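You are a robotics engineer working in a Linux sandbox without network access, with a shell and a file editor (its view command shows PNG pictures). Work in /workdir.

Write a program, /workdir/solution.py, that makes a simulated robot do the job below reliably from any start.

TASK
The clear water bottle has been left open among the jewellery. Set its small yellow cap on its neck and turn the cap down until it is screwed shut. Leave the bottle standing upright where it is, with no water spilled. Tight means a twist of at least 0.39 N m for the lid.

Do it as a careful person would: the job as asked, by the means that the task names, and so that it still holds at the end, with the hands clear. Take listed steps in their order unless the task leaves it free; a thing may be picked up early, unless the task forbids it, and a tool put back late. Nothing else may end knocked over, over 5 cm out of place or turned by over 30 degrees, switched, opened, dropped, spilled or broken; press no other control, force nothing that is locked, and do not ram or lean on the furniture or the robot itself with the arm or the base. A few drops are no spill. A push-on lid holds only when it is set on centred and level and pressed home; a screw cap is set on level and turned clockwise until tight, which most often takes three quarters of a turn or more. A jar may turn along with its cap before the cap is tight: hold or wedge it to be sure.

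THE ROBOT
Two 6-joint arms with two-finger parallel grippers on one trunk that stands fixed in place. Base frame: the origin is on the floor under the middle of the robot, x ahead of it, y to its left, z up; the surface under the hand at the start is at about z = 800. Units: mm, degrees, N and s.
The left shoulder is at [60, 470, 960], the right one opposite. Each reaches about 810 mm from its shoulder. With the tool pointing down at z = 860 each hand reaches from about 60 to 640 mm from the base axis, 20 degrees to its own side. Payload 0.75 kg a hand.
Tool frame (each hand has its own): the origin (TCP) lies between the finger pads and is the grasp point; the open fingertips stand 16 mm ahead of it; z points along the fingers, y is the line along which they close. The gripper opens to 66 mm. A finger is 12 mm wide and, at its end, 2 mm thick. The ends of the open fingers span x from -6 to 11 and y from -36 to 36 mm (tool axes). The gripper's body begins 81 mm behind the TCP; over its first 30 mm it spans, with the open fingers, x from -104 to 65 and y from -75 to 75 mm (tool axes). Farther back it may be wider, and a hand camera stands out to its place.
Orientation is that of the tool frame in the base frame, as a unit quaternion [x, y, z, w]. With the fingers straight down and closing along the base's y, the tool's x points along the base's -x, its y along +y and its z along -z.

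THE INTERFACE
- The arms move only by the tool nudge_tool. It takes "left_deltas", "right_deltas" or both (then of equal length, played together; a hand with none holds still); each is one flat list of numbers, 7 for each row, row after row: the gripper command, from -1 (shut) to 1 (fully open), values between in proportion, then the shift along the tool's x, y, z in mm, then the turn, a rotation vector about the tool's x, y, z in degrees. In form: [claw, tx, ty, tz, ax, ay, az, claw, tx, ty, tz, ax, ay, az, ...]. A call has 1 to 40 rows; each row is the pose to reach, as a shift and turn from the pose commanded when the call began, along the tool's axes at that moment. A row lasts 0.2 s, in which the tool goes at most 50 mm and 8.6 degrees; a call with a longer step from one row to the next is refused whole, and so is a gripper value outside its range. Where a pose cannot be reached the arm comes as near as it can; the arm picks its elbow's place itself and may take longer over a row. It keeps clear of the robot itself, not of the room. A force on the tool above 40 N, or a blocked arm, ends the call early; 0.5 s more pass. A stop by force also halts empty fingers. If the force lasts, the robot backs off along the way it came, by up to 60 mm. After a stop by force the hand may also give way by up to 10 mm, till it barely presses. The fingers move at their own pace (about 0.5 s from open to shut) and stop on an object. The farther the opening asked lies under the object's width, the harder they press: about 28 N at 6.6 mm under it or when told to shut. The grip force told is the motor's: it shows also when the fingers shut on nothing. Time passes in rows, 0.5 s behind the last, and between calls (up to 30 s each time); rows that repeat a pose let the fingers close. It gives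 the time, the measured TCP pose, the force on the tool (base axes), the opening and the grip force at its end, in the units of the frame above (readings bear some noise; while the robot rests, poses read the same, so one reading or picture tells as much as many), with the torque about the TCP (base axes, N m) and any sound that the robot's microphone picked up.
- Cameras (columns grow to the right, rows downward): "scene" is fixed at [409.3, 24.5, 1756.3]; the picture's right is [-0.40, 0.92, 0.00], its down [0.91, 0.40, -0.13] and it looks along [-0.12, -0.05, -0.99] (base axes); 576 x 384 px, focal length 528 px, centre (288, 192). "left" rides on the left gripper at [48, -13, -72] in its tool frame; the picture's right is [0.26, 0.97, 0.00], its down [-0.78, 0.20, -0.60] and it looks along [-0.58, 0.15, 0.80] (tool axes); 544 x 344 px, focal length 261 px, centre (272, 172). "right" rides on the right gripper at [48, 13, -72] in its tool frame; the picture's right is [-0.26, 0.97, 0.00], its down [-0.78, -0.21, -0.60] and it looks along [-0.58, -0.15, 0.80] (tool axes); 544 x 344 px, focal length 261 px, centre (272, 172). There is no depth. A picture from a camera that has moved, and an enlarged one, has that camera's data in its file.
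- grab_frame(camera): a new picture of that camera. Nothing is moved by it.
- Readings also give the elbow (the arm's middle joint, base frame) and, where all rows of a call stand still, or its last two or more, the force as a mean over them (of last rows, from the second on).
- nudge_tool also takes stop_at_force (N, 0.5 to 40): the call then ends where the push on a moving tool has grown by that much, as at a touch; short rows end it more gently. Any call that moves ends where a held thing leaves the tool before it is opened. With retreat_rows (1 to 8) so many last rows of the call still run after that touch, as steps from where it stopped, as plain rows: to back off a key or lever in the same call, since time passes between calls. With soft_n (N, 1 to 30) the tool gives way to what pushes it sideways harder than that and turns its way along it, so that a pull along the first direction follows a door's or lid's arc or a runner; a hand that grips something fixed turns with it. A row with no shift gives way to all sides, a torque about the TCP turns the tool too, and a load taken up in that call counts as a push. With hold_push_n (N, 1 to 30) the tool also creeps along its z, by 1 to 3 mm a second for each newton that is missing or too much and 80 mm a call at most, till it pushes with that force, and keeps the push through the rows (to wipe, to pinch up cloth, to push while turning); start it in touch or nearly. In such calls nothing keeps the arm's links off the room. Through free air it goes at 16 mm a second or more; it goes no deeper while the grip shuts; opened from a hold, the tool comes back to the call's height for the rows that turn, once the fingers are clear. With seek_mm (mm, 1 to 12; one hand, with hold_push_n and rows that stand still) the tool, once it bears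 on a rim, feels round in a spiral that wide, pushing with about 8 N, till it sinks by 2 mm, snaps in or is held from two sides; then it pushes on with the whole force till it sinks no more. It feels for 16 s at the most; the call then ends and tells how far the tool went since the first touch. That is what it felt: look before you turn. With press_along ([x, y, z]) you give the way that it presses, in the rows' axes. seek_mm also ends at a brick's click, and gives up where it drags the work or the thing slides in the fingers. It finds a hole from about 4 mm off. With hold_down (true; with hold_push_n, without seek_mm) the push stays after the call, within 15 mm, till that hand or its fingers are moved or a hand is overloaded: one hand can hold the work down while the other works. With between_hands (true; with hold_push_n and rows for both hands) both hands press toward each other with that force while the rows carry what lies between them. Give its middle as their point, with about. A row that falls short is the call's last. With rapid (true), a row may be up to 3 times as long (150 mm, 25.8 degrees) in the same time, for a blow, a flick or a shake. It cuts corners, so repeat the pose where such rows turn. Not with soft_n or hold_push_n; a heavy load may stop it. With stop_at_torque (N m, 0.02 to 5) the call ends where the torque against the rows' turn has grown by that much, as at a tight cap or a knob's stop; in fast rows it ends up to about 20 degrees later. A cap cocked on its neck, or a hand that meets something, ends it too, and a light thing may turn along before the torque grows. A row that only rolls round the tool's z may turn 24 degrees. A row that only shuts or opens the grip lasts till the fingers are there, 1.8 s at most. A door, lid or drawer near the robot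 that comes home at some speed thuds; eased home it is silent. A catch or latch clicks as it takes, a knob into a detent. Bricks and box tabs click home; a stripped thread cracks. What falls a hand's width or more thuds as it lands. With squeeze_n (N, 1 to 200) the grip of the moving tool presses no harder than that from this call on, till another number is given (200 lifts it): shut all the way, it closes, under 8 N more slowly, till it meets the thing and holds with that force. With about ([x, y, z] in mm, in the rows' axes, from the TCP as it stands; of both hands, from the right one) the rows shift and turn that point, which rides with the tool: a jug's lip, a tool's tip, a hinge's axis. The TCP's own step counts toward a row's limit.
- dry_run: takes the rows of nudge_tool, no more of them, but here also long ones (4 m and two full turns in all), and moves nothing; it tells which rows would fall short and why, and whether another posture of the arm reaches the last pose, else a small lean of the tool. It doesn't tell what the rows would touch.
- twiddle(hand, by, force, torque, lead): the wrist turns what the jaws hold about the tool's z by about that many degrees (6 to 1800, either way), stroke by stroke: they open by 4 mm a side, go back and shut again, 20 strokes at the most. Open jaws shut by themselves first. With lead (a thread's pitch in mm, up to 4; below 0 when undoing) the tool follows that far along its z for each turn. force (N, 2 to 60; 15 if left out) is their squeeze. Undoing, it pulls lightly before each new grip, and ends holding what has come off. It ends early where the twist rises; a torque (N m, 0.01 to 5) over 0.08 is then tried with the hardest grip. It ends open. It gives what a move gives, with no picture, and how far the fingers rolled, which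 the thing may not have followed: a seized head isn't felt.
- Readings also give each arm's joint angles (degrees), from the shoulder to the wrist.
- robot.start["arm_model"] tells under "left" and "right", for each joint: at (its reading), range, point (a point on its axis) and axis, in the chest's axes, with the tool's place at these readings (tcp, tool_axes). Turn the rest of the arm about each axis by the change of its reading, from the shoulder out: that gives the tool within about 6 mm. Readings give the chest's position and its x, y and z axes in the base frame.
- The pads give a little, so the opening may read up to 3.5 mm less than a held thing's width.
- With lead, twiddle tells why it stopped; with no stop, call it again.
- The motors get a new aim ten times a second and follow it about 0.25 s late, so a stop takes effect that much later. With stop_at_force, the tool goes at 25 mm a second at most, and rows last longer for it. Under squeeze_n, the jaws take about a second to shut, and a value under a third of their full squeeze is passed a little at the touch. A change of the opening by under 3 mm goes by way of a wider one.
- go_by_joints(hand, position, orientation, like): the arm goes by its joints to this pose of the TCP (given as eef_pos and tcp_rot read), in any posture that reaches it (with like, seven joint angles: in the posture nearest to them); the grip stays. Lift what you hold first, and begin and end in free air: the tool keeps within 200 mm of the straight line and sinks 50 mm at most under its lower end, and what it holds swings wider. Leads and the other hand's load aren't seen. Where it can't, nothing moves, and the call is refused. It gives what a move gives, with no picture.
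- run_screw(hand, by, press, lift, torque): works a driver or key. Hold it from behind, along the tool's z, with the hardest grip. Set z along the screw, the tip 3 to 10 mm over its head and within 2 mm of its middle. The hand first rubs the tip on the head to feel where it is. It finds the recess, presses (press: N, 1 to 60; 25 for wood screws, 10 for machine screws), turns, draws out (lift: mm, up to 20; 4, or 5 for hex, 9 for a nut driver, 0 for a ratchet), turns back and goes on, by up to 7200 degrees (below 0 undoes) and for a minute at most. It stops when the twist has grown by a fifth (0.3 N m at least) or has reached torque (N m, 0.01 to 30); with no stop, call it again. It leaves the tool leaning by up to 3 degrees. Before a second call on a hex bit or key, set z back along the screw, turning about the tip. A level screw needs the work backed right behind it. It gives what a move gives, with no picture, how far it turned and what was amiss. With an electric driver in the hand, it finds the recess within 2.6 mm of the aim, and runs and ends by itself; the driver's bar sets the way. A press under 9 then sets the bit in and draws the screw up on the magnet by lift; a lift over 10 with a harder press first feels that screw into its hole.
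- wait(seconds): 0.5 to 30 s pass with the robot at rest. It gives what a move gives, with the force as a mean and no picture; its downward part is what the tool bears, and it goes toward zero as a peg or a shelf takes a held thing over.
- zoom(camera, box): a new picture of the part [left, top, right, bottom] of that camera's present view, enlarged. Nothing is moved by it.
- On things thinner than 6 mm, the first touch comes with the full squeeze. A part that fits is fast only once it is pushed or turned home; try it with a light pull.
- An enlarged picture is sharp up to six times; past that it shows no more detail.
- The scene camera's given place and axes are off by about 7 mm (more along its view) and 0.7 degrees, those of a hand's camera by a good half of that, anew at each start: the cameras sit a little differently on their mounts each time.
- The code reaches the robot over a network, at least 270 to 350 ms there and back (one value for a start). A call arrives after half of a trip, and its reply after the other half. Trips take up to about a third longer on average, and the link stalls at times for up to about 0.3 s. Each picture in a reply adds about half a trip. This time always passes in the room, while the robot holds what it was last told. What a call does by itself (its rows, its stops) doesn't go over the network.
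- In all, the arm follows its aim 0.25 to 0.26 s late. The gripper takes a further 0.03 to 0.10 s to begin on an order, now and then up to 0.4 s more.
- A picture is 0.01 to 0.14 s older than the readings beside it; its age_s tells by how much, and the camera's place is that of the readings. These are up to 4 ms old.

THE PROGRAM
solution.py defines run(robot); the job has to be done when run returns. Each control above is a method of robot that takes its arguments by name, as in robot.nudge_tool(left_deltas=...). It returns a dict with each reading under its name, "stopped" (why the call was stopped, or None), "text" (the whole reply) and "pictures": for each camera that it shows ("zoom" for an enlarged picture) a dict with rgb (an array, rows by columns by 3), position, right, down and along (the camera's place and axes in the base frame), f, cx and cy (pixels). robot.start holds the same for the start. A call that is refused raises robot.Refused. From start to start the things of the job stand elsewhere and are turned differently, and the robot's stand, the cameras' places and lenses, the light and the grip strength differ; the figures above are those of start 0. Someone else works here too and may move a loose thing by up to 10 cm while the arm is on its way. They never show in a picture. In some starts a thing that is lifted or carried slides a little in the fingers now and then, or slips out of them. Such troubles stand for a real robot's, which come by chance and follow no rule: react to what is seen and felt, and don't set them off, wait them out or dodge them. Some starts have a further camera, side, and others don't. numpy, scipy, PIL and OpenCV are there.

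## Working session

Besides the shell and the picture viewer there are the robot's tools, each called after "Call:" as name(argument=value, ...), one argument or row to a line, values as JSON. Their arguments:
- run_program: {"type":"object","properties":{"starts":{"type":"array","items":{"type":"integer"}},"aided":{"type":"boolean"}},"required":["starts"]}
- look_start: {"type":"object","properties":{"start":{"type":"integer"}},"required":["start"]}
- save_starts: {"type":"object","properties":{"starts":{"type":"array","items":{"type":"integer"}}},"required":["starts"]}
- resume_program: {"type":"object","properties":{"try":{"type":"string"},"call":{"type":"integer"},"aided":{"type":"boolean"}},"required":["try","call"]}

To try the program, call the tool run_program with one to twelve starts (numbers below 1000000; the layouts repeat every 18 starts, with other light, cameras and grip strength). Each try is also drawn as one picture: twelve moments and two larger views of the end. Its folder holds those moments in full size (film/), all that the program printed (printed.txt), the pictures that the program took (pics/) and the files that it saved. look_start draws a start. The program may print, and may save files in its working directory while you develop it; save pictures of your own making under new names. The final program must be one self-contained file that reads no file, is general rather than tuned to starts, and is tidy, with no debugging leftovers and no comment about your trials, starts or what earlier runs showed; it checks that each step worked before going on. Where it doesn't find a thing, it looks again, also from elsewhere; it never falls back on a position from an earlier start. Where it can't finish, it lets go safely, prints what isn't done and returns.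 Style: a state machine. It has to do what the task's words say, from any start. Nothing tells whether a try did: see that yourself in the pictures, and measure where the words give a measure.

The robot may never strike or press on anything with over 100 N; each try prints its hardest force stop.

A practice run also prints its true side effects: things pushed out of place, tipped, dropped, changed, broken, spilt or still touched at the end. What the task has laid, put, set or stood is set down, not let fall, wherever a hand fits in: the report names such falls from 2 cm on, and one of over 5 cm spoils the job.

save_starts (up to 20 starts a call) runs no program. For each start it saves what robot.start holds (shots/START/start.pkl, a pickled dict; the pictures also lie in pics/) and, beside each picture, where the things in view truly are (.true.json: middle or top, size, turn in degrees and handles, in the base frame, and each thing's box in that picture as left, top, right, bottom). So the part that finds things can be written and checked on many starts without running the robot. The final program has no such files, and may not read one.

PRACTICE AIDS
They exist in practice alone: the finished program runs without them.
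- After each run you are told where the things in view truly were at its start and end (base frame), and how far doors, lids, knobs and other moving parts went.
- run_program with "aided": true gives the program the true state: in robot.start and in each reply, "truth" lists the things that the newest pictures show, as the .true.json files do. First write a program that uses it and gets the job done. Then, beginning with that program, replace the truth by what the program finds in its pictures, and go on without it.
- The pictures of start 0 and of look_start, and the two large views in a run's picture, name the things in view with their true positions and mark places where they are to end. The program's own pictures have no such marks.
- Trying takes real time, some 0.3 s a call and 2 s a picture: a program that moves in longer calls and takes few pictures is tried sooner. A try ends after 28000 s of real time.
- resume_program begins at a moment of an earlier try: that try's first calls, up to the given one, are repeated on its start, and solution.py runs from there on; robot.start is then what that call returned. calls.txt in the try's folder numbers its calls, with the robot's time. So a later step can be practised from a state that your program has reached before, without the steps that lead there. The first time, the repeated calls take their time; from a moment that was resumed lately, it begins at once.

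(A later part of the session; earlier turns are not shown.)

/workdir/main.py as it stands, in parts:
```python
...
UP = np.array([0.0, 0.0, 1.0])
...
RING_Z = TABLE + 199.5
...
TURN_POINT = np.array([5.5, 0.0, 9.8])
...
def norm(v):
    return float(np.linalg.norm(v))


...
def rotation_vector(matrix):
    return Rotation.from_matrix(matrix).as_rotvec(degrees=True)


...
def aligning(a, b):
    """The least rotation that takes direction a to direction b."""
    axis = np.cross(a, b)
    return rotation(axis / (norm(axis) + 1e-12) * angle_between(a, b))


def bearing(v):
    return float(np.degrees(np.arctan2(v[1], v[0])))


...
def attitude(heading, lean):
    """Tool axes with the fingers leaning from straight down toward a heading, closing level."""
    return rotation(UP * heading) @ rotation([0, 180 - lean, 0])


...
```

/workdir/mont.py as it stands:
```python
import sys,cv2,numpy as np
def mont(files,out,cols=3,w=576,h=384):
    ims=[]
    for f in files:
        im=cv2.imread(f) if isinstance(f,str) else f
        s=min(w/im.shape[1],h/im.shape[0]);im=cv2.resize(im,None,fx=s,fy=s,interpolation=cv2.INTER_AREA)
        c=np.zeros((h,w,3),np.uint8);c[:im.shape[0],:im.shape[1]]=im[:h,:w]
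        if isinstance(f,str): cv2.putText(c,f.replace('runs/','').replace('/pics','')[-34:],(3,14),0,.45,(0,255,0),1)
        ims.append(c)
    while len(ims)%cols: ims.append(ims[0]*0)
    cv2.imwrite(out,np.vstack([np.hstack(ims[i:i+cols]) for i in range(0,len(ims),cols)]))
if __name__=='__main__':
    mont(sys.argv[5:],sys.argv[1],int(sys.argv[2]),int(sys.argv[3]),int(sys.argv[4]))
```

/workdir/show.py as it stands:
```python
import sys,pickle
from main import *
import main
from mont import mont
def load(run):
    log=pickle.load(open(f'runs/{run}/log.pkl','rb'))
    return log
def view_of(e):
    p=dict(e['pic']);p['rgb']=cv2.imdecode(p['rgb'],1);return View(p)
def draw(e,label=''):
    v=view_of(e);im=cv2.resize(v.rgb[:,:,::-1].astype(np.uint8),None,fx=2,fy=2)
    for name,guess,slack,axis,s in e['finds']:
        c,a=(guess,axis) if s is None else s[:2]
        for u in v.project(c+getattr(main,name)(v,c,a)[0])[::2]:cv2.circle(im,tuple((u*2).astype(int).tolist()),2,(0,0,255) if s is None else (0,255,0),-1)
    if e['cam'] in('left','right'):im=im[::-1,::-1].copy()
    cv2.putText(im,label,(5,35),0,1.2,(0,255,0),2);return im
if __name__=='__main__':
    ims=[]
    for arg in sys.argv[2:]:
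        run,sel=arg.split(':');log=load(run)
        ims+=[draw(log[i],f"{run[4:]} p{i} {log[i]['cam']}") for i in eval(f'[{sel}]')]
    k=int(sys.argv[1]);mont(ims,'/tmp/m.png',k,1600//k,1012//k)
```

```bash
cd /workdir && cut -c1-230 runs/014_start12/log.txt | sed -n 1,75p
```

```text
STATE prepare 0.0 turned 0 twist 0.00 heads 0 0 0 drift [0. 0. 0.]
#1 2.5 l [301.9 228.6 1138.6] e [1.3 -0.8 -1.4] h-45 F [8 -10 10] Mz 0.02 0.01 g 66.1 q [45 -15 93 0 83 0] w[455 -49 906]y171t0 l[370 -80 806]y-90t0
#3 5.7 r [301.9 -227.4 1136.5] e [1.5 2.4 -3.5] h45 F [10 12 10] Mz -0.03 0.01 g 66.1 q [45 -14 93 0 82 0] w[455 -49 906]y171t0 l[370 -80 806]y-90t0
STATE locate 5.7 turned 0 twist 0.00 heads 0 0 0 drift [0. 0. 0.]
 p3 scene ring [446.7 -57.4 1029.4] d [0.7 0.1 19.2] tilt [-6.3 0.9] 0.85 0.85
 p5 scene cap_ [356.8 -92.5 798.2] d [-0.2 -0.5 -7.4] tilt [-0.7 0.5] 0.97 0.94
STATE pick_cap 5.7 turned 0 twist 0.00 heads -79 97 2 drift [0. 0. 0.]
#9 10.9 r [294.4 -121.9 1101.7] e [-0.8 -2.2 6.7] h24 F [0 2 8] Mz -0.28 0.01 g 66.1 q [70 -10 104 -38 57 60] w[455 -49 906]y171t0 l[370 -80 806]y-90t0
#10 13.6 r [297.3 -119.8 881.8] miss [2.1 -0.1 0.3] e [2.1 3.3 8.1] h24 F [0 4 5] Mz -0.32 0.00 g 66.1 q [70 10 128 -78 31 112] w[455 -49 906]y171t0 l[370 -80 806]y-90t0
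 p6 right cap_ [371. -64.1 812.9] d [13.4 28.1 6.4] tilt [-4.2 2.7] 0.94 0.97 tool [-14.3 21.2 112.4]
 p6 right cap_ [373.3 -62.9 810.6] d [15.8 29.3 4.1] tilt [3.3 -3.6] v 0.94 0.76 tool [-14.6 21.4 115.9]
 p7 right cap_ [370.6 -63.8 813.] d [-0.3 0.3 0.1] tilt [-4.2 2.5] 0.95 1.00 tool [-14.3 21.6 112.1]
 p7 right cap_ [374.3 -62.1 810.2] d [3.3 2. -2.6] tilt [3.7 -2.9] v 0.91 0.74 tool [-15.2 21.8 117.]
#13 18.2 r [366.2 -68.4 837.2] miss [0.5 -3.2 -2.8] e [-2.2 -0.4 2.1] h24 F [-7 -13 6] Mz 0.24 -0.01 g 66.1 q [65 28 111 -84 32 111] w[455 -49 906]y171t0 l[370 -80 806]y-90t0
 p8 right cap_ [371.8 -67.7 811.2] d [1.2 -3.9 -1.8] tilt [-4.8 3.] 0.88 1.00 tool [15.5 0.4 21.7]
#15 20.1 r [368.5 -66.3 824.] miss [1.7 2.7 1.8] e [1.5 6.3 7.5] h24 F [3 4 5] Mz 0.26 0.02 g 66.1 q [65 30 111 -89 32 116] w[455 -49 906]y171t0 l[370 -80 806]y-90t0
 p9 right cap_ [370.5 -66.2 810.8] d [-1.3 1.5 -0.4] tilt [-4.3 3.] 0.81 1.00 tool [8.6 0.3 10.2]
#17 21.6 r [367.4 -68.5 821.8] miss [1.9 -1. -0.] e [5.9 3.1 5.5] h24 F [6 6 3] Mz 0.15 0.01 g 66.1 q [65 30 111 -90 32 117] w[455 -49 906]y171t0 l[370 -80 806]y-90t0
 p10 right cap_ [370.2 -65.8 810.8] d [-0.4 0.5 0.1] tilt [-4.1 2.9] 0.81 0.98 tool [5.7 2.3 9.9]
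#19 24.1 r [366.4 -68.7 821.9] e [4.9 2.9 5.6] h24 F [5 5 3] Mz 0.10 0.04 g 30.4 q [65 30 112 -90 32 118] w[455 -49 906]y171t0 l[371 -82 807]y-90t0
#20 26.2 r [335.9 -82.9 865.6] e [1.9 0.8 -10.7] h24 F [7 13 -9] Mz 0.36 0.00 g 30.4 q [68 20 116 -77 34 105] w[455 -49 906]y171t0 l[339 -95 850]y-89t2
STATE carry_cap 26.2 turned 0 twist 0.00 heads -79 97 2 drift [0. 0. 0.]
#21 28.9 r [333.3 -85.4 1083.3] miss [-2.6 -2.5 -1.7] e [0.5 1.3 -15.6] h24 F [1 0 -10] Mz 0.26 0.00 g 30.4 q [68 2 96 -42 56 57] w[455 -49 906]y171t0 l[334 -90 1067]y-87t2
#22 32.4 r [379. -149.2 1080.3] miss [0.5 0.5 4.8] e [-2. -1.4 0.9] h97 F [-15 -6 -6] Mz -0.22 -0.01 g 30.4 q [28 4 93 45 70 -80] w[455 -49 906]y171t0 l[383 -149 1079]y-16t4
STATE hold_bottle 32.4 turned 0 twist 0.00 heads -79 97 2 drift [0. 0. 0.]
#23 34.6 l [342.7 86. 1107.] e [-0.6 3.8 2.] h-54 F [-10 14 -11] Mz 0.01 -0.30 g 66.1 q [54 10 70 0 80 0] w[455 -49 906]y171t0 l[383 -149 1080]y-15t4
#24 38.1 l [366.2 48.9 1028.1] e [-0.7 -1. 8.6] h-54 F [1 -3 7] Mz 0.05 -0.23 g 66.1 q [54 11 126 0 -47 0] w[455 -49 906]y171t0 l[383 -148 1081]y-15t4
#25 39.9 l [423.6 33.8 998.6] miss [-3.7 -1.5 -0.9] e [-2.4 0.6 3.] h-79 F [-12 8 4] Mz 0.31 -0.17 g 66.1 q [36 26 107 -53 -58 36] w[455 -49 906]y171t0 l[384 -148 1081]y-15t4
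 p11 left ring [434.4 -61.3 1020.3] d [-11.3 -3.3 20.8] tilt [-5.2 3.9] 0.82 0.84 tool [-21. -7.5 95.5]
#27 42.8 l [426.1 -21.4 1013.1] miss [-1. 0.5 0.8] e [-2.3 2.8 3.] h-79 F [-11 12 3] Mz -0.36 -0.16 g 66.1 q [42 30 97 -52 -50 36] w[455 -49 906]y171t0 l[384 -148 1081]y-15t4
 p12 left ring [435.2 -52.6 1013.6] d [0.8 8.6 -6.7] tilt [-4.3 3.4] 0.79 0.73 tool [-0.3 3.1 32.4]
#29 45.0 l [437. -52.5 1007.] miss [1.3 0. 1.4] e [-0.6 2.7 3.] h-79 F [-12 15 4] Mz -0.26 -0.13 g 66.1 q [44 35 89 -52 -47 38] w[455 -49 906]y171t0 l[384 -148 1081]y-15t4
 p13 left ring [434.9 -47.7 1007.6] d [-0.3 4.9 -6.] tilt [-3.4 1.5] 0.69 0.74 tool [-0.6 -1.1 -5.1]
#31 46.8 l [435.4 -49.2 1001.1] miss [0. -1.5 1.5] e [-0.6 -2.1 8.] h-79 F [2 -4 6] Mz 0.17 -0.10 g 66.1 q [44 35 90 -51 -48 36] w[455 -49 906]y171t0 l[384 -148 1081]y-15t4
 p14 left ring [434.5 -47.8 1007.8] d [-0.4 -0.1 0.2] tilt [-3.6 1.1] 0.69 0.76 tool [-6.7 -0.2 -1.5]
#33 49.1 l [436.5 -47. 971.1] miss [0. 0.4 -1.7] e [-0.1 -1.9 7.7] h-79 F [4 -3 5] Mz 0.00 -0.10 g 66.1 q [44 38 91 -48 -50 33] w[455 -49 906]y171t0 l[384 -148 1081]y-15t4
#34 50.6 l [436.1 -46.7 970.] e [-0.5 -1.6 6.6] h-79 F [4 -5 4] Mz -0.10 -0.05 g 48.8 q [44 38 91 -48 -50 33] w[456 -49 907]y171t0 l[384 -148 1081]y-15t4
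STATE sight_neck 50.6 turned 0 twist 0.00 heads -79 97 2 drift [0. 0. 0.]
#35 51.8 r [381.4 -144.3 1066.9] miss [1.5 0.2 4.4] e [0.7 -0.8 8.] h97 F [4 0 8] Mz 0.25 0.01 g 30.4 q [29 5 93 45 68 -81] w[456 -49 907]y171t0 l[385 -144 1066]y-15t3
 p15 right cap_ [381.4 -142.2 1056.1] d [2.4 -0.6 0.2] tilt [-0.6 0.8] 0.92 0.73 tool [6.2 -0.1 9.1]
 p16 right ring [446.6 -48.9 991.1] d [0.9 9.1 -8.4] tilt [-2.7 1.4] 0.96 0.63 tool [-7.1 -75.3 115.6]
#38 55.4 r [449. -67.6 1039.3] miss [0.3 -0.7 2.3] e [-0.2 -2.9 2.] h97 F [-20 -13 -8] Mz -0.25 0.25 g 30.4 q [33 26 69 42 68 -74] w[455 -49 907]y171t0 l[453 -69 1039]y-15t3
STATE seat_cap 55.4 turned 0 twist 0.00 heads -79 97 2 drift [0. 0. 0.]
 p17 right cap_ [449.8 -65.1 1028.3] d [0.9 0.5 -0.2] tilt [-0.3 2.7] 0.93 0.71 tool [6. -1. 9.6]
 p17 right ring [452.7 -47.2 989.3] d [6.1 1.7 -1.9] tilt [-2.7 1.6] 0.99 0.75 tool [20.9 -5.8 49.6]
 OVER 19.0 38.6 ang 2.6
#40 57.8 r [451.1 -47.8 1028.] miss [0.9 1.4 1.3] e [1.6 -0.6 7.6] h97 F [4 2 7] Mz 0.30 0.23 g 30.4 q [35 28 68 43 64 -76] w[455 -49 907]y171t0 l[457 -49 1028]y-15t3
 p18 right cap_ [451.6 -45.6 1017.4] d [-0.8 -0.6 0.3] tilt [-3.1 1.4] 0.94 0.82 tool [6.1 -0.2 9.]
 p18 right ring [452.6 -45.5 989.6] d [-0.1 1.7 0.3] tilt [-2.8 1.4] 0.97 0.83 tool [25.8 0.4 28.5]
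 OVER 0.9 27.7 ang 0.4
#42 59.7 r [450.9 -47.8 1017.5] miss [-0.2 -0.7 -4.7] e [1.2 -1.5 6.6] h97 F [2 -1 5] Mz 0.23 0.20 g 30.4 q [35 28 70 43 63 -77] w[455 -49 907]y171t0 l[457 -49 1017]y-15t3
 p19 right cap_ [450.7 -44.4 1004.5] d [-0.7 1.2 -2.3] tilt [-2.6 1.9] 0.94 0.80 tool [6.8 0.5 11.5]
 p19 right ring [452.1 -43.5 988.9] d [-0.5 2. -0.7] tilt [-3.7 3.5] 0.95 0.88 tool [17.4 -0.3 23.1]
 OVER 1.8 15.6 ang 1.2
#44 61.8 r [451.5 -47. 1015.5] miss [0.6 0.8 -2.5] e [-0.9 0.6 -8.3] h97 F [0 0 0] Mz 0.23 0.07 g 30.4 q [35 28 69 43 63 -77] w[456 -49 907]y171t0 l[457 -48 1015]y-15t2
#45 63.2 r [451.8 -47.4 1015.2] e [-0.6 0.2 -8.6] h97 F [-8 -6 -4] Mz -0.04 0.18 g 59.4 q [35 28 69 42 63 -77] w[456 -48 907]y171t1 l[457 -48 1013]y-15t1
#46 64.8 r [456.5 -70.6 1025.] miss [1.6 1.2 -8.4] e [0.9 1.1 -22.9] h97 F [-3 -1 -9] Mz -0.24 0.21 g 59.4 q [32 28 69 43 68 -76] w[456 -48 907]y171t1 l[457 -48 1013]y-15t1
STATE regrip 64.8 turned 0 twist 0.00 heads -79 97 2 drift [0. 0. 0.]
#47 68.8 r [424.7 -46.7 1033.8] miss [0.4 -0.8 0.4] e [-0.7 -1.5 0.9] h2 F [-9 -19 -5] Mz 0.23 0.14 g 59.4 q [62 24 73 -44 64 73] w[456 -48 907]y171t0 l[457 -48 1013]y-15t0
 p20 right cap_ [456.3 -42.8 1014.1] d [5.6 1.6 9.5] tilt [-4.3 7.6] 0.64 0.60 tool [-8.1 2.8 36.4]
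 p20 right ring MISS [457. -43.4 1001.6]
#49 70.8 r [403.1 -46.6 1029.2] miss [-0.3 -0. -6.2] e [3.1 3.7 -13.9] h2 F [11 20 2] Mz 0.33 0.15 g 59.4 q [64 23 76 -43 66 75] w[456 -48 907]y171t0 l[457 -48 1013]y-15t0
 p21 right cap_ [461.1 -40. 1021.6] d [10.5 4.4 17.1] tilt [-3.5 4.1] 0.94 0.96 tool [-36.5 4.9 46.]
 p21 right ring [468.2 -40.3 1005.3] d [6.3 0.4 -3.8] tilt [-0.5 3.2] 0.85 0.80 tool [-30.2 4.6 62.6]
#51 75.7 r [469.5 -68.4 1051.] miss [-1.9 -1.3 4.9] e [-1. -1.2 1.] h97 F [-22 -12 -7] Mz -0.21 0.14 g 59.4 q [32 30 60 42 73 -72] w[456 -48 907]y171t0 l[457 -48 1013]y-15t0
 p22 right cap_ [454. -48.4 1001.3] d [-13.9 -8.8 -16.] tilt [-2.9 3.8] 0.34 0.84 tool [20.1 13. 50.4]
 p22 right ring MISS [454.3 -49.1 988.8]
#53 77.6 r [474.2 -86.2 1046.] miss [0.2 1.7 -2.1] e [5.3 3.8 -17.4] h97 F [23 15 3] Mz -0.30 0.08 g 59.4 q [29 29 63 43 74 -75] w[456 -48 907]y171t0 l[457 -48 1013]y-15t0
 p23 right cap_ [452.1 -49.4 1000.1] d [-15.8 -9.8 -17.2] tilt [-2.8 3.9] 0.99 0.96 tool [4.9 17. 60.3]
 p23 right ring [452.5 -48.7 986.2] d [0.1 1.4 -1.4] tilt [-2.5 2.2] 0.56 0.53 tool [14.3 16.4 70.6]
#55 80.3 r [449.8 -53. 1020.7] miss [-2.3 -1.1 -6.3] e [2.3 0.5 -10.6] h97 F [8 4 1] Mz 0.23 0.07 g 59.4 q [35 28 66 39 68 -72] w[456 -48 907]y171t0 l[456 -48 1013]y-15t0
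 p24 right cap_ [452.4 -44.9 1003.3] d [0.3 4.5 3.2] tilt [-2.7 3.5] 0.99 0.96 tool [5.8 -3.3 18.2]
#57 82.1 r [451.5 -47.5 1020.4] miss [-0.8 -0.1 6.2] e [2.1 0. 4.4] h97 F [8 4 8] Mz 0.25 0.07 g 59.4 q [36 28 67 39 65 -73] w[456 -48 907]y171t0 l[456 -48 1013]y-15t0
 p25 right cap_ [452.4 -45. 1003.6] d [0. -0.1 0.4] tilt [-2.6 3.7] 0.99 0.97 tool [9.5 -0.5 14.1]
#59 83.6 r [451.3 -47.4 1017.6] miss [-1. -0. 3.] e [0.4 -0.2 3.5] h97 F [-11 -9 -1] Mz -0.13 0.07 g 59.4 q [36 29 67 38 65 -72] w[456 -48 907]y171t0 l[456 -48 1013]y-15t0
```

```bash
cd /workdir && python show.py 3 014_start5:72,73,74 014_start2:22 014_start12:20,21,22,23,24 && for s in 2 5 9 14; do echo == $s; awk '/STATE carry_cap/,/STATE regrip/' runs/014_start$s/log.txt | grep -E '^#|STATE' | head -32 | sed -E 's/ (miss|e) \[.*g ([0-9.]+) q \[[^]]*\]/ g\2/' | cut -c1-110; done
```

```text
== 2
STATE carry_cap 26.4 turned 0 twist 0.00 heads 73 -7 -91 drift [0. 0. 0.]
#19 29.2 l [352.2 -100.4 1079.4] g30.5 w[528 60 906]y-178t0 l[350 -112 1071]y-89t1
#20 32.8 l [459.2 142.5 1098.5] g30.5 w[528 60 906]y-178t0 l[460 130 1094]y-57t1
STATE hold_bottle 32.8 turned 0 twist 0.00 heads 73 -7 -91 drift [0. 0. 0.]
#21 35.0 r [380.7 -116.9 1105.2] g66.0 w[528 60 906]y-178t0 l[460 131 1094]y-57t1
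#22 38.2 r [409.6 -84.5 1027.] g66.0 w[528 60 906]y-178t0 l[459 131 1093]y-57t1
#23 40.1 r [504. -34.5 997.3] g66.0 w[528 60 906]y-178t0 l[459 132 1093]y-57t1
#25 43.6 r [500.6 25.7 995.4] g66.0 w[528 60 906]y-178t0 l[459 132 1094]y-57t1
#27 46.2 r [512.6 63.4 992.2] g66.0 w[528 60 906]y-178t0 l[459 133 1094]y-57t1
#29 48.8 r [513.9 62.5 964.2] g66.0 w[528 60 906]y-178t0 l[459 133 1094]y-57t1
#30 50.8 r [514.6 61.8 963.8] g45.2 w[528 60 907]y-178t0 l[459 133 1094]y-57t1
STATE sight_neck 50.8 turned 0 twist 0.00 heads 73 -7 -91 drift [0. 0. 0.]
#31 52.2 l [465.5 148. 1064.3] g30.5 w[528 60 907]y-178t0 l[466 136 1059]y-57t2
#34 55.7 l [509.3 78.6 1035.] g30.5 w[528 60 907]y-178t0 l[509 66 1031]y-57t2
STATE seat_cap 55.7 turned 0 twist 0.00 heads 73 -7 -91 drift [0. 0. 0.]
#36 58.3 l [530.6 75.5 1030.] g30.5 w[528 60 907]y-178t0 l[530 63 1025]y-57t2
#38 60.3 l [527.7 69.5 1031.6] g30.5 w[528 60 907]y-178t0 l[527 56 1027]y-57t1
#40 62.1 l [527.7 71. 1025.2] g30.5 w[528 60 907]y-178t0 l[527 58 1020]y-57t2
#42 63.9 l [529.2 72.7 1025.3] g30.5 w[528 60 907]y-178t0 l[528 60 1021]y-57t2
#44 67.0 l [530.4 72.7 1024.] g30.5 w[528 59 907]y-178t0 l[529 59 1019]y-57t1
#46 69.2 l [529.3 71.5 1018.1] g30.5 w[528 59 907]y-178t0 l[529 59 1013]y-56t1
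#48 71.0 l [529.5 71.3 1018.2] g30.5 w[528 59 907]y-178t0 l[529 58 1013]y-56t1
#49 72.5 l [530.2 71.4 1019.1] g59.2 w[528 59 907]y-178t0 l[528 59 1013]y-56t0
#50 73.7 l [504.2 73.9 1033.1] g59.2 w[528 59 907]y-178t0 l[528 59 1013]y-56t0
STATE regrip 73.7 turned 0 twist 0.00 heads 73 -7 -91 drift [0. 0. 0.]
== 5
STATE carry_cap 27.0 turned 0 twist 0.00 heads 61 -20 -63 drift [0. 0. 0.]
#21 29.8 l [345.2 -62.3 1068.4] g30.4 w[618 89 906]y115t0 l[343 -69 1062]y-90t2
#22 34.0 l [561.1 182.1 1085.4] g30.4 w[618 89 906]y115t0 l[561 178 1078]y-72t3
STATE hold_bottle 34.0 turned 0 twist 0.00 heads 61 -20 -63 drift [0. 0. 0.]
#23 36.1 r [399. -135.2 1107.7] g66.0 w[618 89 906]y115t0 l[562 178 1079]y-72t3
#24 39.3 r [430.3 -104.3 1027.1] g66.0 w[618 89 906]y115t0 l[563 178 1079]y-72t3
#25 41.8 r [565.8 5.9 996.6] g66.0 w[618 89 906]y115t0 l[563 178 1080]y-72t3
#27 44.9 r [578.8 70.6 983.6] g66.0 w[618 89 906]y115t0 l[563 178 1080]y-72t3
#29 47.4 r [599. 106.3 986.1] g66.0 w[618 89 906]y115t0 l[563 178 1080]y-72t3
#31 49.2 r [603.2 108.7 992.] g66.0 w[618 89 906]y115t0 l[564 178 1080]y-72t3
STATE relocate_bottle 49.2 turned 0 twist 0.00 heads 61 -20 -63 drift [0. 0. 0.]
#33 51.1 r [604. 108.4 991.7] g66.0 w[618 89 906]y115t0 l[564 178 1080]y-72t3
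#34 52.6 r [603.5 107.4 970.5] g66.0 w[618 89 906]y115t0 l[564 178 1080]y-72t3
#35 54.8 r [564.7 39.2 942.4] g66.0 w[618 89 906]y115t0 l[564 178 1080]y-72t3
#36 57.4 r [431.2 -101.1 1009.8] g66.0 w[618 89 906]y115t0 l[564 178 1080]y-72t3
#37 60.7 r [398.9 -133.7 1106.9] g66.0 w[618 89 906]y115t0 l[564 178 1080]y-72t3
#38 62.6 r [303.8 -228.7 1137.5] g66.0 w[618 89 906]y115t0 l[564 178 1080]y-72t3
#39 65.2 l [303.4 225.3 1132.9] g30.4 w[618 89 906]y115t0 l[304 221 1125]y-96t4
STATE carry_cap 65.2 turned 0 twist 0.00 heads 61 -20 -63 drift [0. 0. 0.]
#43 71.0 l [571.4 195.5 1070.1] g30.4 w[618 89 906]y115t0 l[571 192 1063]y-70t4
STATE hold_bottle 71.0 turned 0 twist 0.00 heads 61 -20 -63 drift [0. 0. 0.]
#44 73.1 r [398.6 -136.6 1106.2] g66.0 w[618 89 906]y115t0 l[573 192 1063]y-70t4
#45 76.3 r [429.3 -103.9 1027.2] g66.0 w[618 89 906]y115t0 l[573 192 1063]y-70t4
#46 78.8 r [570. 1.3 991.4] g66.0 w[618 89 906]y115t0 l[573 192 1064]y-70t4
#48 82.2 r [578.2 70.1 981.4] g66.0 w[618 89 906]y115t0 l[574 192 1064]y-70t4
#50 84.7 r [597.5 107.5 984.8] g66.0 w[618 89 906]y115t0 l[574 192 1064]y-70t4
#52 86.4 r [601. 107.6 990.7] g66.0 w[618 89 906]y115t0 l[574 192 1063]y-70t4
#54 88.3 r [603.1 105.5 987.9] g66.0 w[618 89 906]y115t0 l[574 192 1063]y-70t4
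#56 91.2 r [602.8 100.2 957.4] g66.0 w[618 89 906]y115t0 l[574 192 1063]y-70t4
#57 92.4 r [599.6 101.6 943.9] g66.0 w[618 89 906]y115t0 l[574 192 1063]y-70t4
#58 93.9 r [601.6 102.1 955.7] g66.0 w[618 89 906]y115t0 l[574 192 1063]y-70t4
#59 95.8 r [602.4 101.9 957.4] g45.4 w[619 88 907]y115t1 l[574 192 1063]y-70t4
== 9
STATE carry_cap 24.4 turned 0 twist 0.00 heads 74 -6 -98 drift [0. 0. 0.]
#19 27.1 l [355.9 -45.3 1067.3] g30.5 w[478 -3 907]y-115t1 l[352 -59 1067]y-87t3
#20 29.5 l [401.5 89.4 1089.4] g30.5 w[478 -3 907]y-115t1 l[401 74 1091]y-69t6
STATE hold_bottle 29.5 turned 0 twist 0.00 heads 74 -6 -98 drift [0. 0. 0.]
#21 31.5 r [359.8 -130.8 1104.1] g66.1 w[478 -3 907]y-115t1 l[401 74 1091]y-68t6
#22 34.7 r [392.3 -97.2 1026.2] g66.1 w[478 -3 907]y-115t1 l[401 75 1091]y-68t6
#23 36.5 r [447.6 -91.3 994.6] g66.1 w[478 -3 907]y-115t1 l[401 75 1091]y-68t6
#25 39.8 r [426.5 -22.8 984.5] g66.1 w[478 -3 907]y-115t1 l[401 76 1092]y-68t6
#27 41.9 r [440.3 13.8 982.9] g66.1 w[478 -3 907]y-115t1 l[401 76 1092]y-68t6
#29 43.4 r [444.5 14.8 985.4] g66.1 w[478 -3 907]y-115t1 l[401 76 1092]y-68t6
#31 45.6 r [448.6 14. 958.2] g66.1 w[478 -3 907]y-115t1 l[401 77 1093]y-68t6
#32 47.1 r [445.7 16.4 958.1] g66.1 w[478 -3 907]y-115t1 l[401 77 1093]y-68t6
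#33 49.1 r [445.2 15.7 958.7] g45.4 w[477 -3 907]y-116t1 l[401 77 1093]y-68t6
STATE sight_neck 49.1 turned 0 twist 0.00 heads 74 -6 -98 drift [0. 0. 0.]
#34 50.5 l [403.3 88.1 1066.5] g30.5 w[477 -3 907]y-116t1 l[402 71 1068]y-69t5
#37 53.6 l [459.4 20.6 1029.1] g30.5 w[477 -3 907]y-116t1 l[456 4 1030]y-68t5
STATE seat_cap 53.6 turned 0 twist 0.00 heads 74 -6 -98 drift [0. 0. 0.]
#39 56.0 l [478.5 12.1 1021.7] g30.5 w[477 -3 907]y-116t2 l[476 -2 1021]y-68t3
#41 58.2 l [478.5 7.9 1019.9] g30.5 w[477 -3 907]y-117t2 l[476 -7 1020]y-68t3
#43 60.0 l [474.5 9.3 1020.6] g30.5 w[477 -3 907]y-117t2 l[472 -5 1020]y-69t2
#45 61.6 l [477.2 11.5 1020.9] g30.5 w[477 -3 907]y-117t2 l[474 -4 1021]y-68t2
#47 64.2 l [476.1 12.4 1016.6] g30.5 w[476 -3 907]y-117t2 l[473 -3 1016]y-68t2
#49 65.8 l [476.1 12.4 1016.3] g30.5 w[476 -3 907]y-117t2 l[473 -3 1016]y-68t2
#50 67.3 l [475.8 12.3 1015.4] g59.4 w[476 -3 907]y-117t2 l[473 -3 1014]y-68t2
#51 68.6 l [451. 13.8 1020.8] g59.4 w[476 -3 907]y-117t2 l[473 -3 1014]y-68t2
STATE regrip 68.6 turned 0 twist 0.00 heads 74 -6 -98 drift [0. 0. 0.]
== 14
STATE carry_cap 27.9 turned 0 twist 0.00 heads 56 -24 -81 drift [0. 0. 0.]
#21 30.6 l [339.2 -57. 1065.9] g30.5 w[513 181 906]y2t0 l[345 -60 1054]y-88t4
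#22 35.6 l [461.4 304.8 1092.2] g30.2 w[513 181 906]y2t0 l[467 302 1076]y-81t5
STATE hold_bottle 35.6 turned 0 twist 0.00 heads 56 -24 -81 drift [0. 0. 0.]
#23 37.8 r [324.1 -76.9 1108.4] g66.0 w[513 181 906]y2t0 l[466 302 1076]y-81t4
#24 41.2 r [349.4 -37.6 1028.8] g66.0 w[513 181 906]y2t0 l[466 303 1076]y-81t4
#25 43.7 r [457.7 119. 990.3] g66.0 w[513 181 906]y2t0 l[466 303 1076]y-81t4
#27 46.4 r [484. 148.1 997.6] g66.0 w[513 181 906]y2t0 l[466 303 1076]y-81t4
#29 48.8 r [506.5 180.7 996.9] g66.0 w[513 181 906]y2t0 l[466 303 1076]y-81t4
#31 51.3 r [506.8 181.1 972.2] g66.0 w[513 181 906]y2t0 l[465 303 1076]y-81t4
#32 53.2 r [505.5 181.7 970.3] g43.2 w[513 181 907]y3t0 l[465 303 1077]y-81t4
STATE sight_neck 53.2 turned 0 twist 0.00 heads 56 -24 -81 drift [0. 0. 0.]
#33 54.7 l [463.9 301.8 1062.4] g30.2 w[513 181 907]y3t0 l[469 299 1047]y-81t5
#36 58.2 l [497.1 191.2 1055.8] g30.2 w[513 181 906]y3t0 l[503 188 1041]y-81t5
STATE seat_cap 58.2 turned 0 twist 0.00 heads 56 -24 -81 drift [0. 0. 0.]
#38 60.6 l [504.8 183.4 1046.6] g30.2 w[513 181 906]y3t0 l[510 178 1032]y-81t3
#40 62.5 l [505.8 186.4 1040.3] g30.2 w[513 181 906]y3t0 l[511 182 1025]y-81t2
#42 64.5 l [505.5 184.6 1034.9] g30.2 w[513 181 906]y3t0 l[511 180 1020]y-81t3
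#44 66.2 l [505. 184.5 1035.1] g30.2 w[513 181 907]y3t0 l[510 180 1020]y-82t2
#46 68.7 l [510. 188.4 1036.] g30.2 w[513 181 907]y3t0 l[515 184 1021]y-81t2
#48 70.7 l [506.1 186.2 1038.6] g30.2 w[513 181 907]y3t0 l[511 181 1023]y-81t2
#50 73.6 l [506. 184. 1034.3] g30.2 w[513 181 906]y3t0 l[511 179 1019]y-82t2
#52 75.9 l [509.7 183. 1034.7] g30.2 w[513 181 906]y3t0 l[514 179 1019]y-82t2
#54 77.9 l [508.4 184.2 1035.1] g30.2 w[513 181 907]y3t0 l[513 179 1020]y-82t3
#56 80.1 l [505. 185.8 1034.7] g30.2 w[513 181 907]y3t0 l[510 181 1019]y-83t1
#58 82.6 l [505.7 187.3 1035.2] g30.2 w[513 181 907]y3t0 l[510 183 1020]y-82t2
#60 84.8 l [506. 187.5 1034.7] g30.2 w[513 181 907]y3t0 l[511 182 1020]y-82t2
#62 87.0 l [506. 185.6 1036.6] g30.2 w[513 181 906]y3t0 l[511 181 1021]y-82t1
#64 89.5 l [508.2 184.8 1028.3] g30.5 w[513 181 907]y3t0 l[513 180 1013]y-81t1
#65 91.4 l [506.8 183.5 1052.9] g30.2 w[512 182 907]y3t1 l[512 179 1037]y-82t1
STATE sight_neck 91.4 turned 0 twist 0.00 heads 56 -24 -81 drift [0. 0. 0.]
#66 93.7 l [466. 301.5 1066.6] g30.2 w[511 182 907]y3t1 l[471 298 1051]y-81t5
```

View /tmp/m.png

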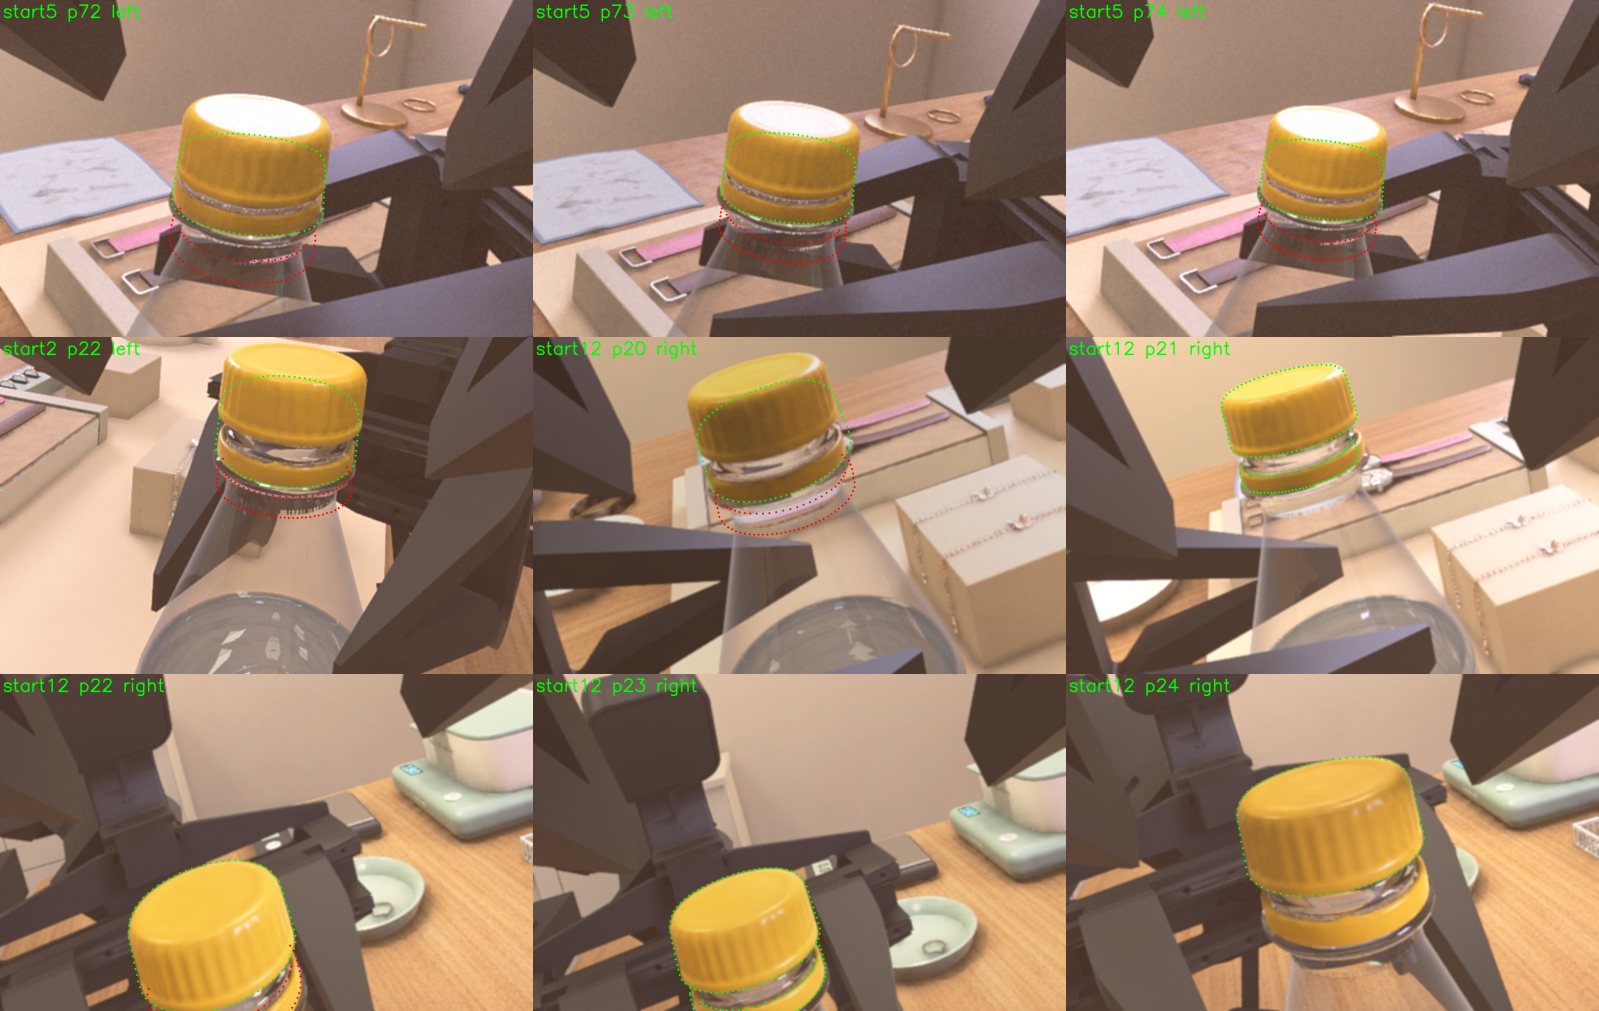

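```bash
cd /workdir && cat > a3.py <<'E'
import re,glob,numpy as np
R=[]
for d in glob.glob('runs/01[34]_*/log.txt'):
    for l in open(d):
        m=re.match(r'#\d+ \S+ ([lr]) \[(.*?)\].* h(-?\d+) F \[(.*?)\] .* g (\S+) q \[(.*?)\]',l)
        if m:
            F=np.array(m.group(4).split(),float);q=np.array(m.group(6).split(),float)
            p=np.array(m.group(2).split(),float);h=np.radians(float(m.group(3)))
            w=p-141*np.array([np.cos(h),np.sin(h),-1])-[60,470*(1 if m.group(1)=='l' else -1),960]
            R.append((q[2],np.linalg.norm(F),float(m.group(5))>55,np.linalg.norm(w),q[4]>0))
R=np.array(R)
for lo in range(20,100,6):
    s=R[(R[:,0]>=lo)&(R[:,0]<lo+6)&(R[:,4]>0)]
    if len(s):
        a=s[s[:,2]>0,1];b=s[s[:,2]==0,1]
        print(lo,len(s),'stretch %.0f'%np.median(s[:,3]),'free',np.percentile(a,[50,90,100]).round() if len(a) else '','grip',np.percentile(b,[50,90,100]).round() if len(b) else '')
s=R[R[:,4]<0]
for lo in range(20,100,10):
    a=s[(s[:,0]>=lo)&(s[:,0]<lo+10),1]
    if len(a):print('holder',lo,len(a),np.percentile(a,[50,90,100]).round())
E
python a3.py; grep -E "stopped|STATE (reg|rec|turn)" runs/014_start9/log.txt | cut -c1-330
```

```text
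20 2 stretch 597 free [20. 20. 20.] grip [30. 30. 30.]
26 8 stretch 590 free [11. 29. 33.] grip [29. 30. 31.]
32 31 stretch 586 free [11. 34. 40.] grip [29. 36. 39.]
38 80 stretch 579 free [33. 36. 38.] grip [28. 34. 39.]
44 74 stretch 574 free [32. 35. 36.] grip [25. 32. 36.]
50 77 stretch 564 free [26. 31. 35.] grip [21. 31. 33.]
56 55 stretch 552 free [24. 29. 35.] grip [23. 26. 28.]
62 85 stretch 539 free [24. 27. 29.] grip [23. 27. 31.]
68 92 stretch 524 free [21. 24. 26.] grip [22. 26. 28.]
74 39 stretch 509 free [21. 23. 24.] grip [20. 24. 26.]
80 41 stretch 491 free [15. 20. 22.] grip [20. 24. 25.]
86 16 stretch 473 free [16. 19. 20.] grip [ 9. 19. 20.]
92 50 stretch 377 free [14. 17. 19.] grip [16. 17. 17.]
98 22 stretch 444 free [13. 14. 14.] grip [14. 18. 19.]
STATE regrip 68.6 turned 0 twist 0.00 heads 74 -6 -98 drift [0. 0. 0.]
STATE regrip 82.8 turned 0 twist 0.00 heads 74 -6 -98 drift [0. 0. 0.]
STATE turn_cap 106.4 turned 0 twist 0.00 heads 74 -6 -98 drift [-2.5 -7.7 31.5]
STATE regrip 121.2 turned 92 twist 0.14 heads 74 -6 -98 drift [-2.5 -7.7 31.5]
STATE turn_cap 132.6 turned 92 twist 0.14 heads 74 -6 -98 drift [-2.8 -8.3 27.9]
#111 147.9 l [485.8 16.2 1033.5] e [-0.1 -13.2 -28.3] h-97 F [-28 20 -9] Mz 0.21 -0.05 g 59.4 q [35 44 40 42 77 -63] w[476 -4 907]y-119t1 l[475 -5 1012]y114t1 stops so far: 1, the hardest at 40 N stopped in row 2 (left hand): the force on the tool passed its limit at 40 N (the readings are from after the stop); the commanded pos
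STATE recover 147.9 turned 184 twist 0.14 heads 74 -6 -98 drift [-2.8 -8.3 27.9]
STATE regrip 151.3 turned 184 twist 0.14 heads 74 -6 -98 drift [-2.8 -8.3 27.9]
STATE regrip 175.7 turned 184 twist 0.14 heads 74 -6 -98 drift [-3.7 -8.1 28.1]
STATE turn_cap 196.0 turned 184 twist 0.14 heads 74 -6 -98 drift [-5.1 -8.8 27.7]
#165 210.4 l [482.8 5.7 1035.2] e [-2.1 -1.9 -4.8] h-98 F [0 0 -1] Mz -0.10 -0.14 g 44.2 q [34 46 36 48 79 -62] w[476 -4 907]y-122t1 l[477 -4 1011]y28t1 stops so far: 2, the hardest at 40 N stopped in row 1 (left hand): the force on the tool passed its limit at 40 N (the readings are from after the stop); the commanded pose is n
STATE recover 210.4 turned 276 twist 0.56 heads 74 -6 -98 drift [-5.1 -8.8 27.7]
#168 213.9 l [483.2 16.1 1038.6] e [0.2 -16. -26.3] h-98 F [-28 19 -9] Mz -0.02 -0.01 g 58.8 q [34 44 39 44 78 -63] w[475 -4 907]y-122t1 l[476 -4 1011]y28t1 stops so far: 3, the hardest at 40 N stopped in row 2 (left hand): the force on the tool passed its limit at 40 N (the readings are from after the stop); the commanded pose 
STATE recover 213.9 turned 276 twist 0.56 heads 74 -6 -98 drift [-5.1 -8.8 27.7]
STATE regrip 217.4 turned 276 twist 0.56 heads 74 -6 -98 drift [-5.1 -8.8 27.7]
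STATE turn_cap 237.0 turned 276 twist 0.56 heads 74 -6 -98 drift [-3.1 -7.6 27.2]
```

```bash
cd /workdir && cat > a4.py <<'E'
import json,glob,numpy as np
from main import *
for s in range(18):
    T={t['name']:t for t in json.load(open(glob.glob(f'shots/{s}/pics/*scene.true.json')[0]))} if 1 else 0
    b=np.array(T['water bottle']['centre'],float);b[2]=RING_Z
    sh=sorted([np.array([60,470,960.]),np.array([60,-470,960.])],key=lambda x:norm((x-b)[:2]))
    away=np.sign(sh[0][1]);hold=b-35*UP
    st=lambda i,p,a:norm(p-200*a[:,2]-sh[i])
    hh=h0=bearing(hold-sh[1])
    for _ in range(25):
        if st(1,hold,attitude(hh+away,90))<598:hh+=away
    out=[]
    for lean in(45,52,60):
        top=b+14*UP
        H=[h for h in bearing(top-sh[0])+np.arange(-50,51) if st(0,top-attitude(h,lean)@TURN_POINT,attitude(h,lean))<560 and away*(hh-h)>=80]
        out.append(len(H))
    print(s,b[:2].round(),'dist',round(norm((b-sh[0])[:2])),round(norm((b-sh[1])[:2])),'hold stretch',round(st(1,hold,attitude(hh,90))),'apart',round(away*(hh-bearing(b-sh[0]))),out)
E
python a4.py 2>&1 | tail -20; ls shots/0/pics; head -c 600 shots/0/pics/*scene.true.json
```

```text
Traceback (most recent call last):
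  File "/workdir/a4.py", line 4, in <module>
    T={t['name']:t for t in json.load(open(glob.glob(f'shots/{s}/pics/*scene.true.json')[0]))} if 1 else 0
       ~^^^^^^^^
TypeError: string indices must be integers, not 'str'
000_left.json
000_left.png
000_left.true.json
000_right.json
000_right.png
000_right.true.json
000_scene.json
000_scene.png
000_scene.true.json
{"time_s": 0.0, "things": [{"name": "water bottle", "centre": [478.0, 25.0, 907.0], "size": [64.0, 64.0, 213.0], "yaw": 34.0, "tilt": 1, "foot_top_z": [800.0, 1014.0], "box": [246, 280, 288, 323]}, {"name": "lid", "centre": [370.0, -30.0, 806.0], "size": [32.0, 32.0, 13.0], "yaw": -90.0, "tilt": 0, "foot_top_z": [800.0, 813.0], "box": [257, 219, 274, 237]}, {"name": "rose gold butterfly bracelet", "centre": [599.0, -132.0, 854.0], "size": [12.0, 10.0, 3.0], "yaw": -88.0, "tilt": 0, "foot_top_z": [853.0, 856.0], "box": [147, 324, 155, 332]}, {"name": "rose gold butterfly bracelet chain", "centr
```

```bash
cd /workdir && sed -i "s/\[0\]))} if 1 else 0/[0]))['things']}/" a4.py && python a4.py 2>&1 | tail -20
```

```text
0 [478.  25.] dist 611 648 hold stretch 474 apart 122 [88, 92, 92]
1 [410.  25.] dist 566 606 hold stretch 433 apart 132 [101, 101, 101]
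2 [528.  60.] dist 622 707 hold stretch 533 apart 115 [75, 83, 85]
3 [415. 125.] dist 495 693 hold stretch 519 apart 128 [99, 99, 99]
4 [449. -99.] dist 538 689 hold stretch 515 apart 124 [95, 95, 95]
5 [618.  89.] dist 676 790 hold stretch 598 apart 93 [0, 35, 47]
6 [474. 163.] dist 515 756 hold stretch 581 apart 118 [89, 89, 89]
7 [473. -14.] dist 615 636 hold stretch 463 apart 122 [86, 93, 93]
8 [469.  62.] dist 578 671 hold stretch 497 apart 122 [93, 93, 93]
9 [478.  -3.] dist 627 631 hold stretch 458 apart 122 [77, 88, 92]
10 [437.  47.] dist 567 640 hold stretch 466 apart 127 [98, 98, 98]
11 [495. 173.] dist 527 776 hold stretch 597 apart 113 [84, 84, 84]
12 [455. -49.] dist 577 652 hold stretch 479 apart 125 [95, 95, 95]
13 [581. 111.] dist 633 780 hold stretch 598 apart 104 [58, 67, 74]
14 [513. 181.] dist 537 793 hold stretch 597 apart 98 [68, 68, 68]
15 [477. -88.] dist 566 697 hold stretch 522 apart 121 [91, 91, 91]
16 [486. 126.] dist 548 733 hold stretch 558 apart 118 [89, 89, 89]
17 [443.  82.] dist 545 672 hold stretch 498 apart 126 [96, 96, 96]
```

```bash
cd /workdir && cat > a5.py <<'E'
import glob,pickle
from main import *
np.set_printoptions(precision=1,suppress=True,linewidth=200)
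A=[]
for d in sorted(glob.glob('runs/01[34]_*/log.pkl')):
    last={}
    for e in pickle.load(open(d,'rb')):
        c=e['cam']
        if c not in('left','right'):continue
        p=np.array(e['now'][c+'_eef_pos']);R=Rotation.from_quat(e['now'][c+'_tcp_rot']).as_matrix()
        for f in e['finds']:
            n,s=f[0],f[-1]
            if s is None or s[1][2]<0 or (n=='cap_outline' and e['now'][c+'_grip_width']<40):continue
            if (c,n) in last:
                p0,R0,s0=last[c,n]
                way=p-p0
                if norm(rotation_vector(R@R0.T))<9 and 45<norm(way)<140:
                    A.append(np.r_[s[0]-s0[0],aligning(s0[1],UP)@way-way,R[2,2]>-0.3,n=='ring_outline'])
            last[c,n]=(p,R,s)
A=np.array(A)
for name,m in(('pick',A[:,7]==0),('holder',A[:,6]==1),('sight',(A[:,6]==0)&(A[:,7]==1))):
    a=A[m];print(name,len(a),'rms raw',np.sqrt((a[:,:3]**2).mean(0)),'corr',np.sqrt(((a[:,:3]-a[:,3:6])**2).mean(0)),'max',np.abs(a[:,:3]).max(0),np.abs(a[:,:3]-a[:,3:6]).max(0))
E
python a5.py; grep -n -A7 "STATE sight_neck" runs/014_start14/log.txt | sed -n 1,18p | cut -c1-200; python show.py 3 014_start14:15,16,17,31,32,33
```

```text
pick 21 rms raw [2.1 2.8 3.9] corr [2.5 3.8 2.3] max [7.2 6.  9.8] [4.6 8.4 4.1]
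holder 22 rms raw [2.5 4.  4.1] corr [3.  4.2 4.3] max [ 7.7 10.2  9. ] [ 9.5 10.5 17.1]
sight 14 rms raw [3.6 3.4 4.4] corr [4.1 3.9 2.3] max [ 8.6  9.  10.2] [8.7 8.8 4.3]
36:STATE sight_neck 53.2 turned 0 twist 0.00 heads 56 -24 -81 drift [0. 0. 0.]
37-#33 54.7 l [463.9 301.8 1062.4] miss [-2. 0.3 -0.6] e [-0.6 1.6 7.6] h-24 F [2 1 8] Mz -0.04 0.01 g 30.2 q [22 -10 112 4 34 -5] w[513 181 907]y3t0 l[469 299 1047]y-81t5
38- p14 left cap_ [468.7 299.5 1048.9] d [-1.4 -1.7 -1.9] tilt [1.3 0.8] 0.90 0.78 tool [5.7 -0.1 13.4]
39- p15 left ring [519.3 183.2 1013.9] d [10.5 -15.9 14.4] tilt [0.5 6.7] 0.95 0.63 tool [-36.6 -85.2 104.4]
40-#36 58.2 l [497.1 191.2 1055.8] miss [-2.6 -0.8 -6.5] e [-1.9 4.2 -1.4] h-24 F [-11 10 -6] Mz -0.05 0.00 g 30.2 q [35 5 95 -12 36 18] w[513 181 906]y3t0 l[503 188 1041]y-81t5
41-STATE seat_cap 58.2 turned 0 twist 0.00 heads 56 -24 -81 drift [0. 0. 0.]
42- p16 left cap_ [502.4 188.4 1043.5] d [0.5 -0.5 1.2] tilt [1.8 0.5] 0.86 0.78 tool [4.3 -0.3 13.]
43- p16 left ring [510.6 178.9 1004.1] d [-8.6 -4.3 -9.7] tilt [-1.5 5.9] 0.61 0.65 tool [23.5 -5.3 49.2]
--
99:STATE sight_neck 91.4 turned 0 twist 0.00 heads 56 -24 -81 drift [0. 0. 0.]
100-#66 93.7 l [466. 301.5 1066.6] miss [-0.4 -1.3 2.9] e [1.8 -1.2 -5.] h-25 F [14 -6 1] Mz -0.02 0.02 g 30.2 q [21 -10 112 5 34 -6] w[511 182 907]y3t1 l[471 298 1051]y-81t5
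101- p30 left cap_ [469.8 300.1 1052.9] d [-2. 0.7 -1.4] tilt [1. 1.3] 0.90 0.74 tool [6.8 0.3 12.5]
102- p31 left ring [518.5 182.1 1013.9] d [9.7 -17. 14.4] tilt [1. 6.1] 0.94 0.62 tool [-31.6 -86.1 106.7]
103-#69 97.5 l [498.2 191.6 1058.8] miss [-1.9 1.7 -3.8] e [-3.9 4.7 -0.4] h-24 F [-12 10 -7] Mz -0.11 -0.02 g 30.2 q [36 5 96 -15 36 20] w[511 182 907]y3t1 l[504 189 1043]y-79t5
104-STATE seat_cap 97.5 turned 0 twist 0.00 heads 56 -24 -81 drift [0. 0. 0.]
105- p32 left cap_ [503.8 189.2 1045.] d [1.8 -1.2 -0.1] tilt [-0.2 0.9] 0.87 0.74 tool [5.4 0. 14.]
106- p32 left ring MISS [518.5 182.1 1013.9]
--
```

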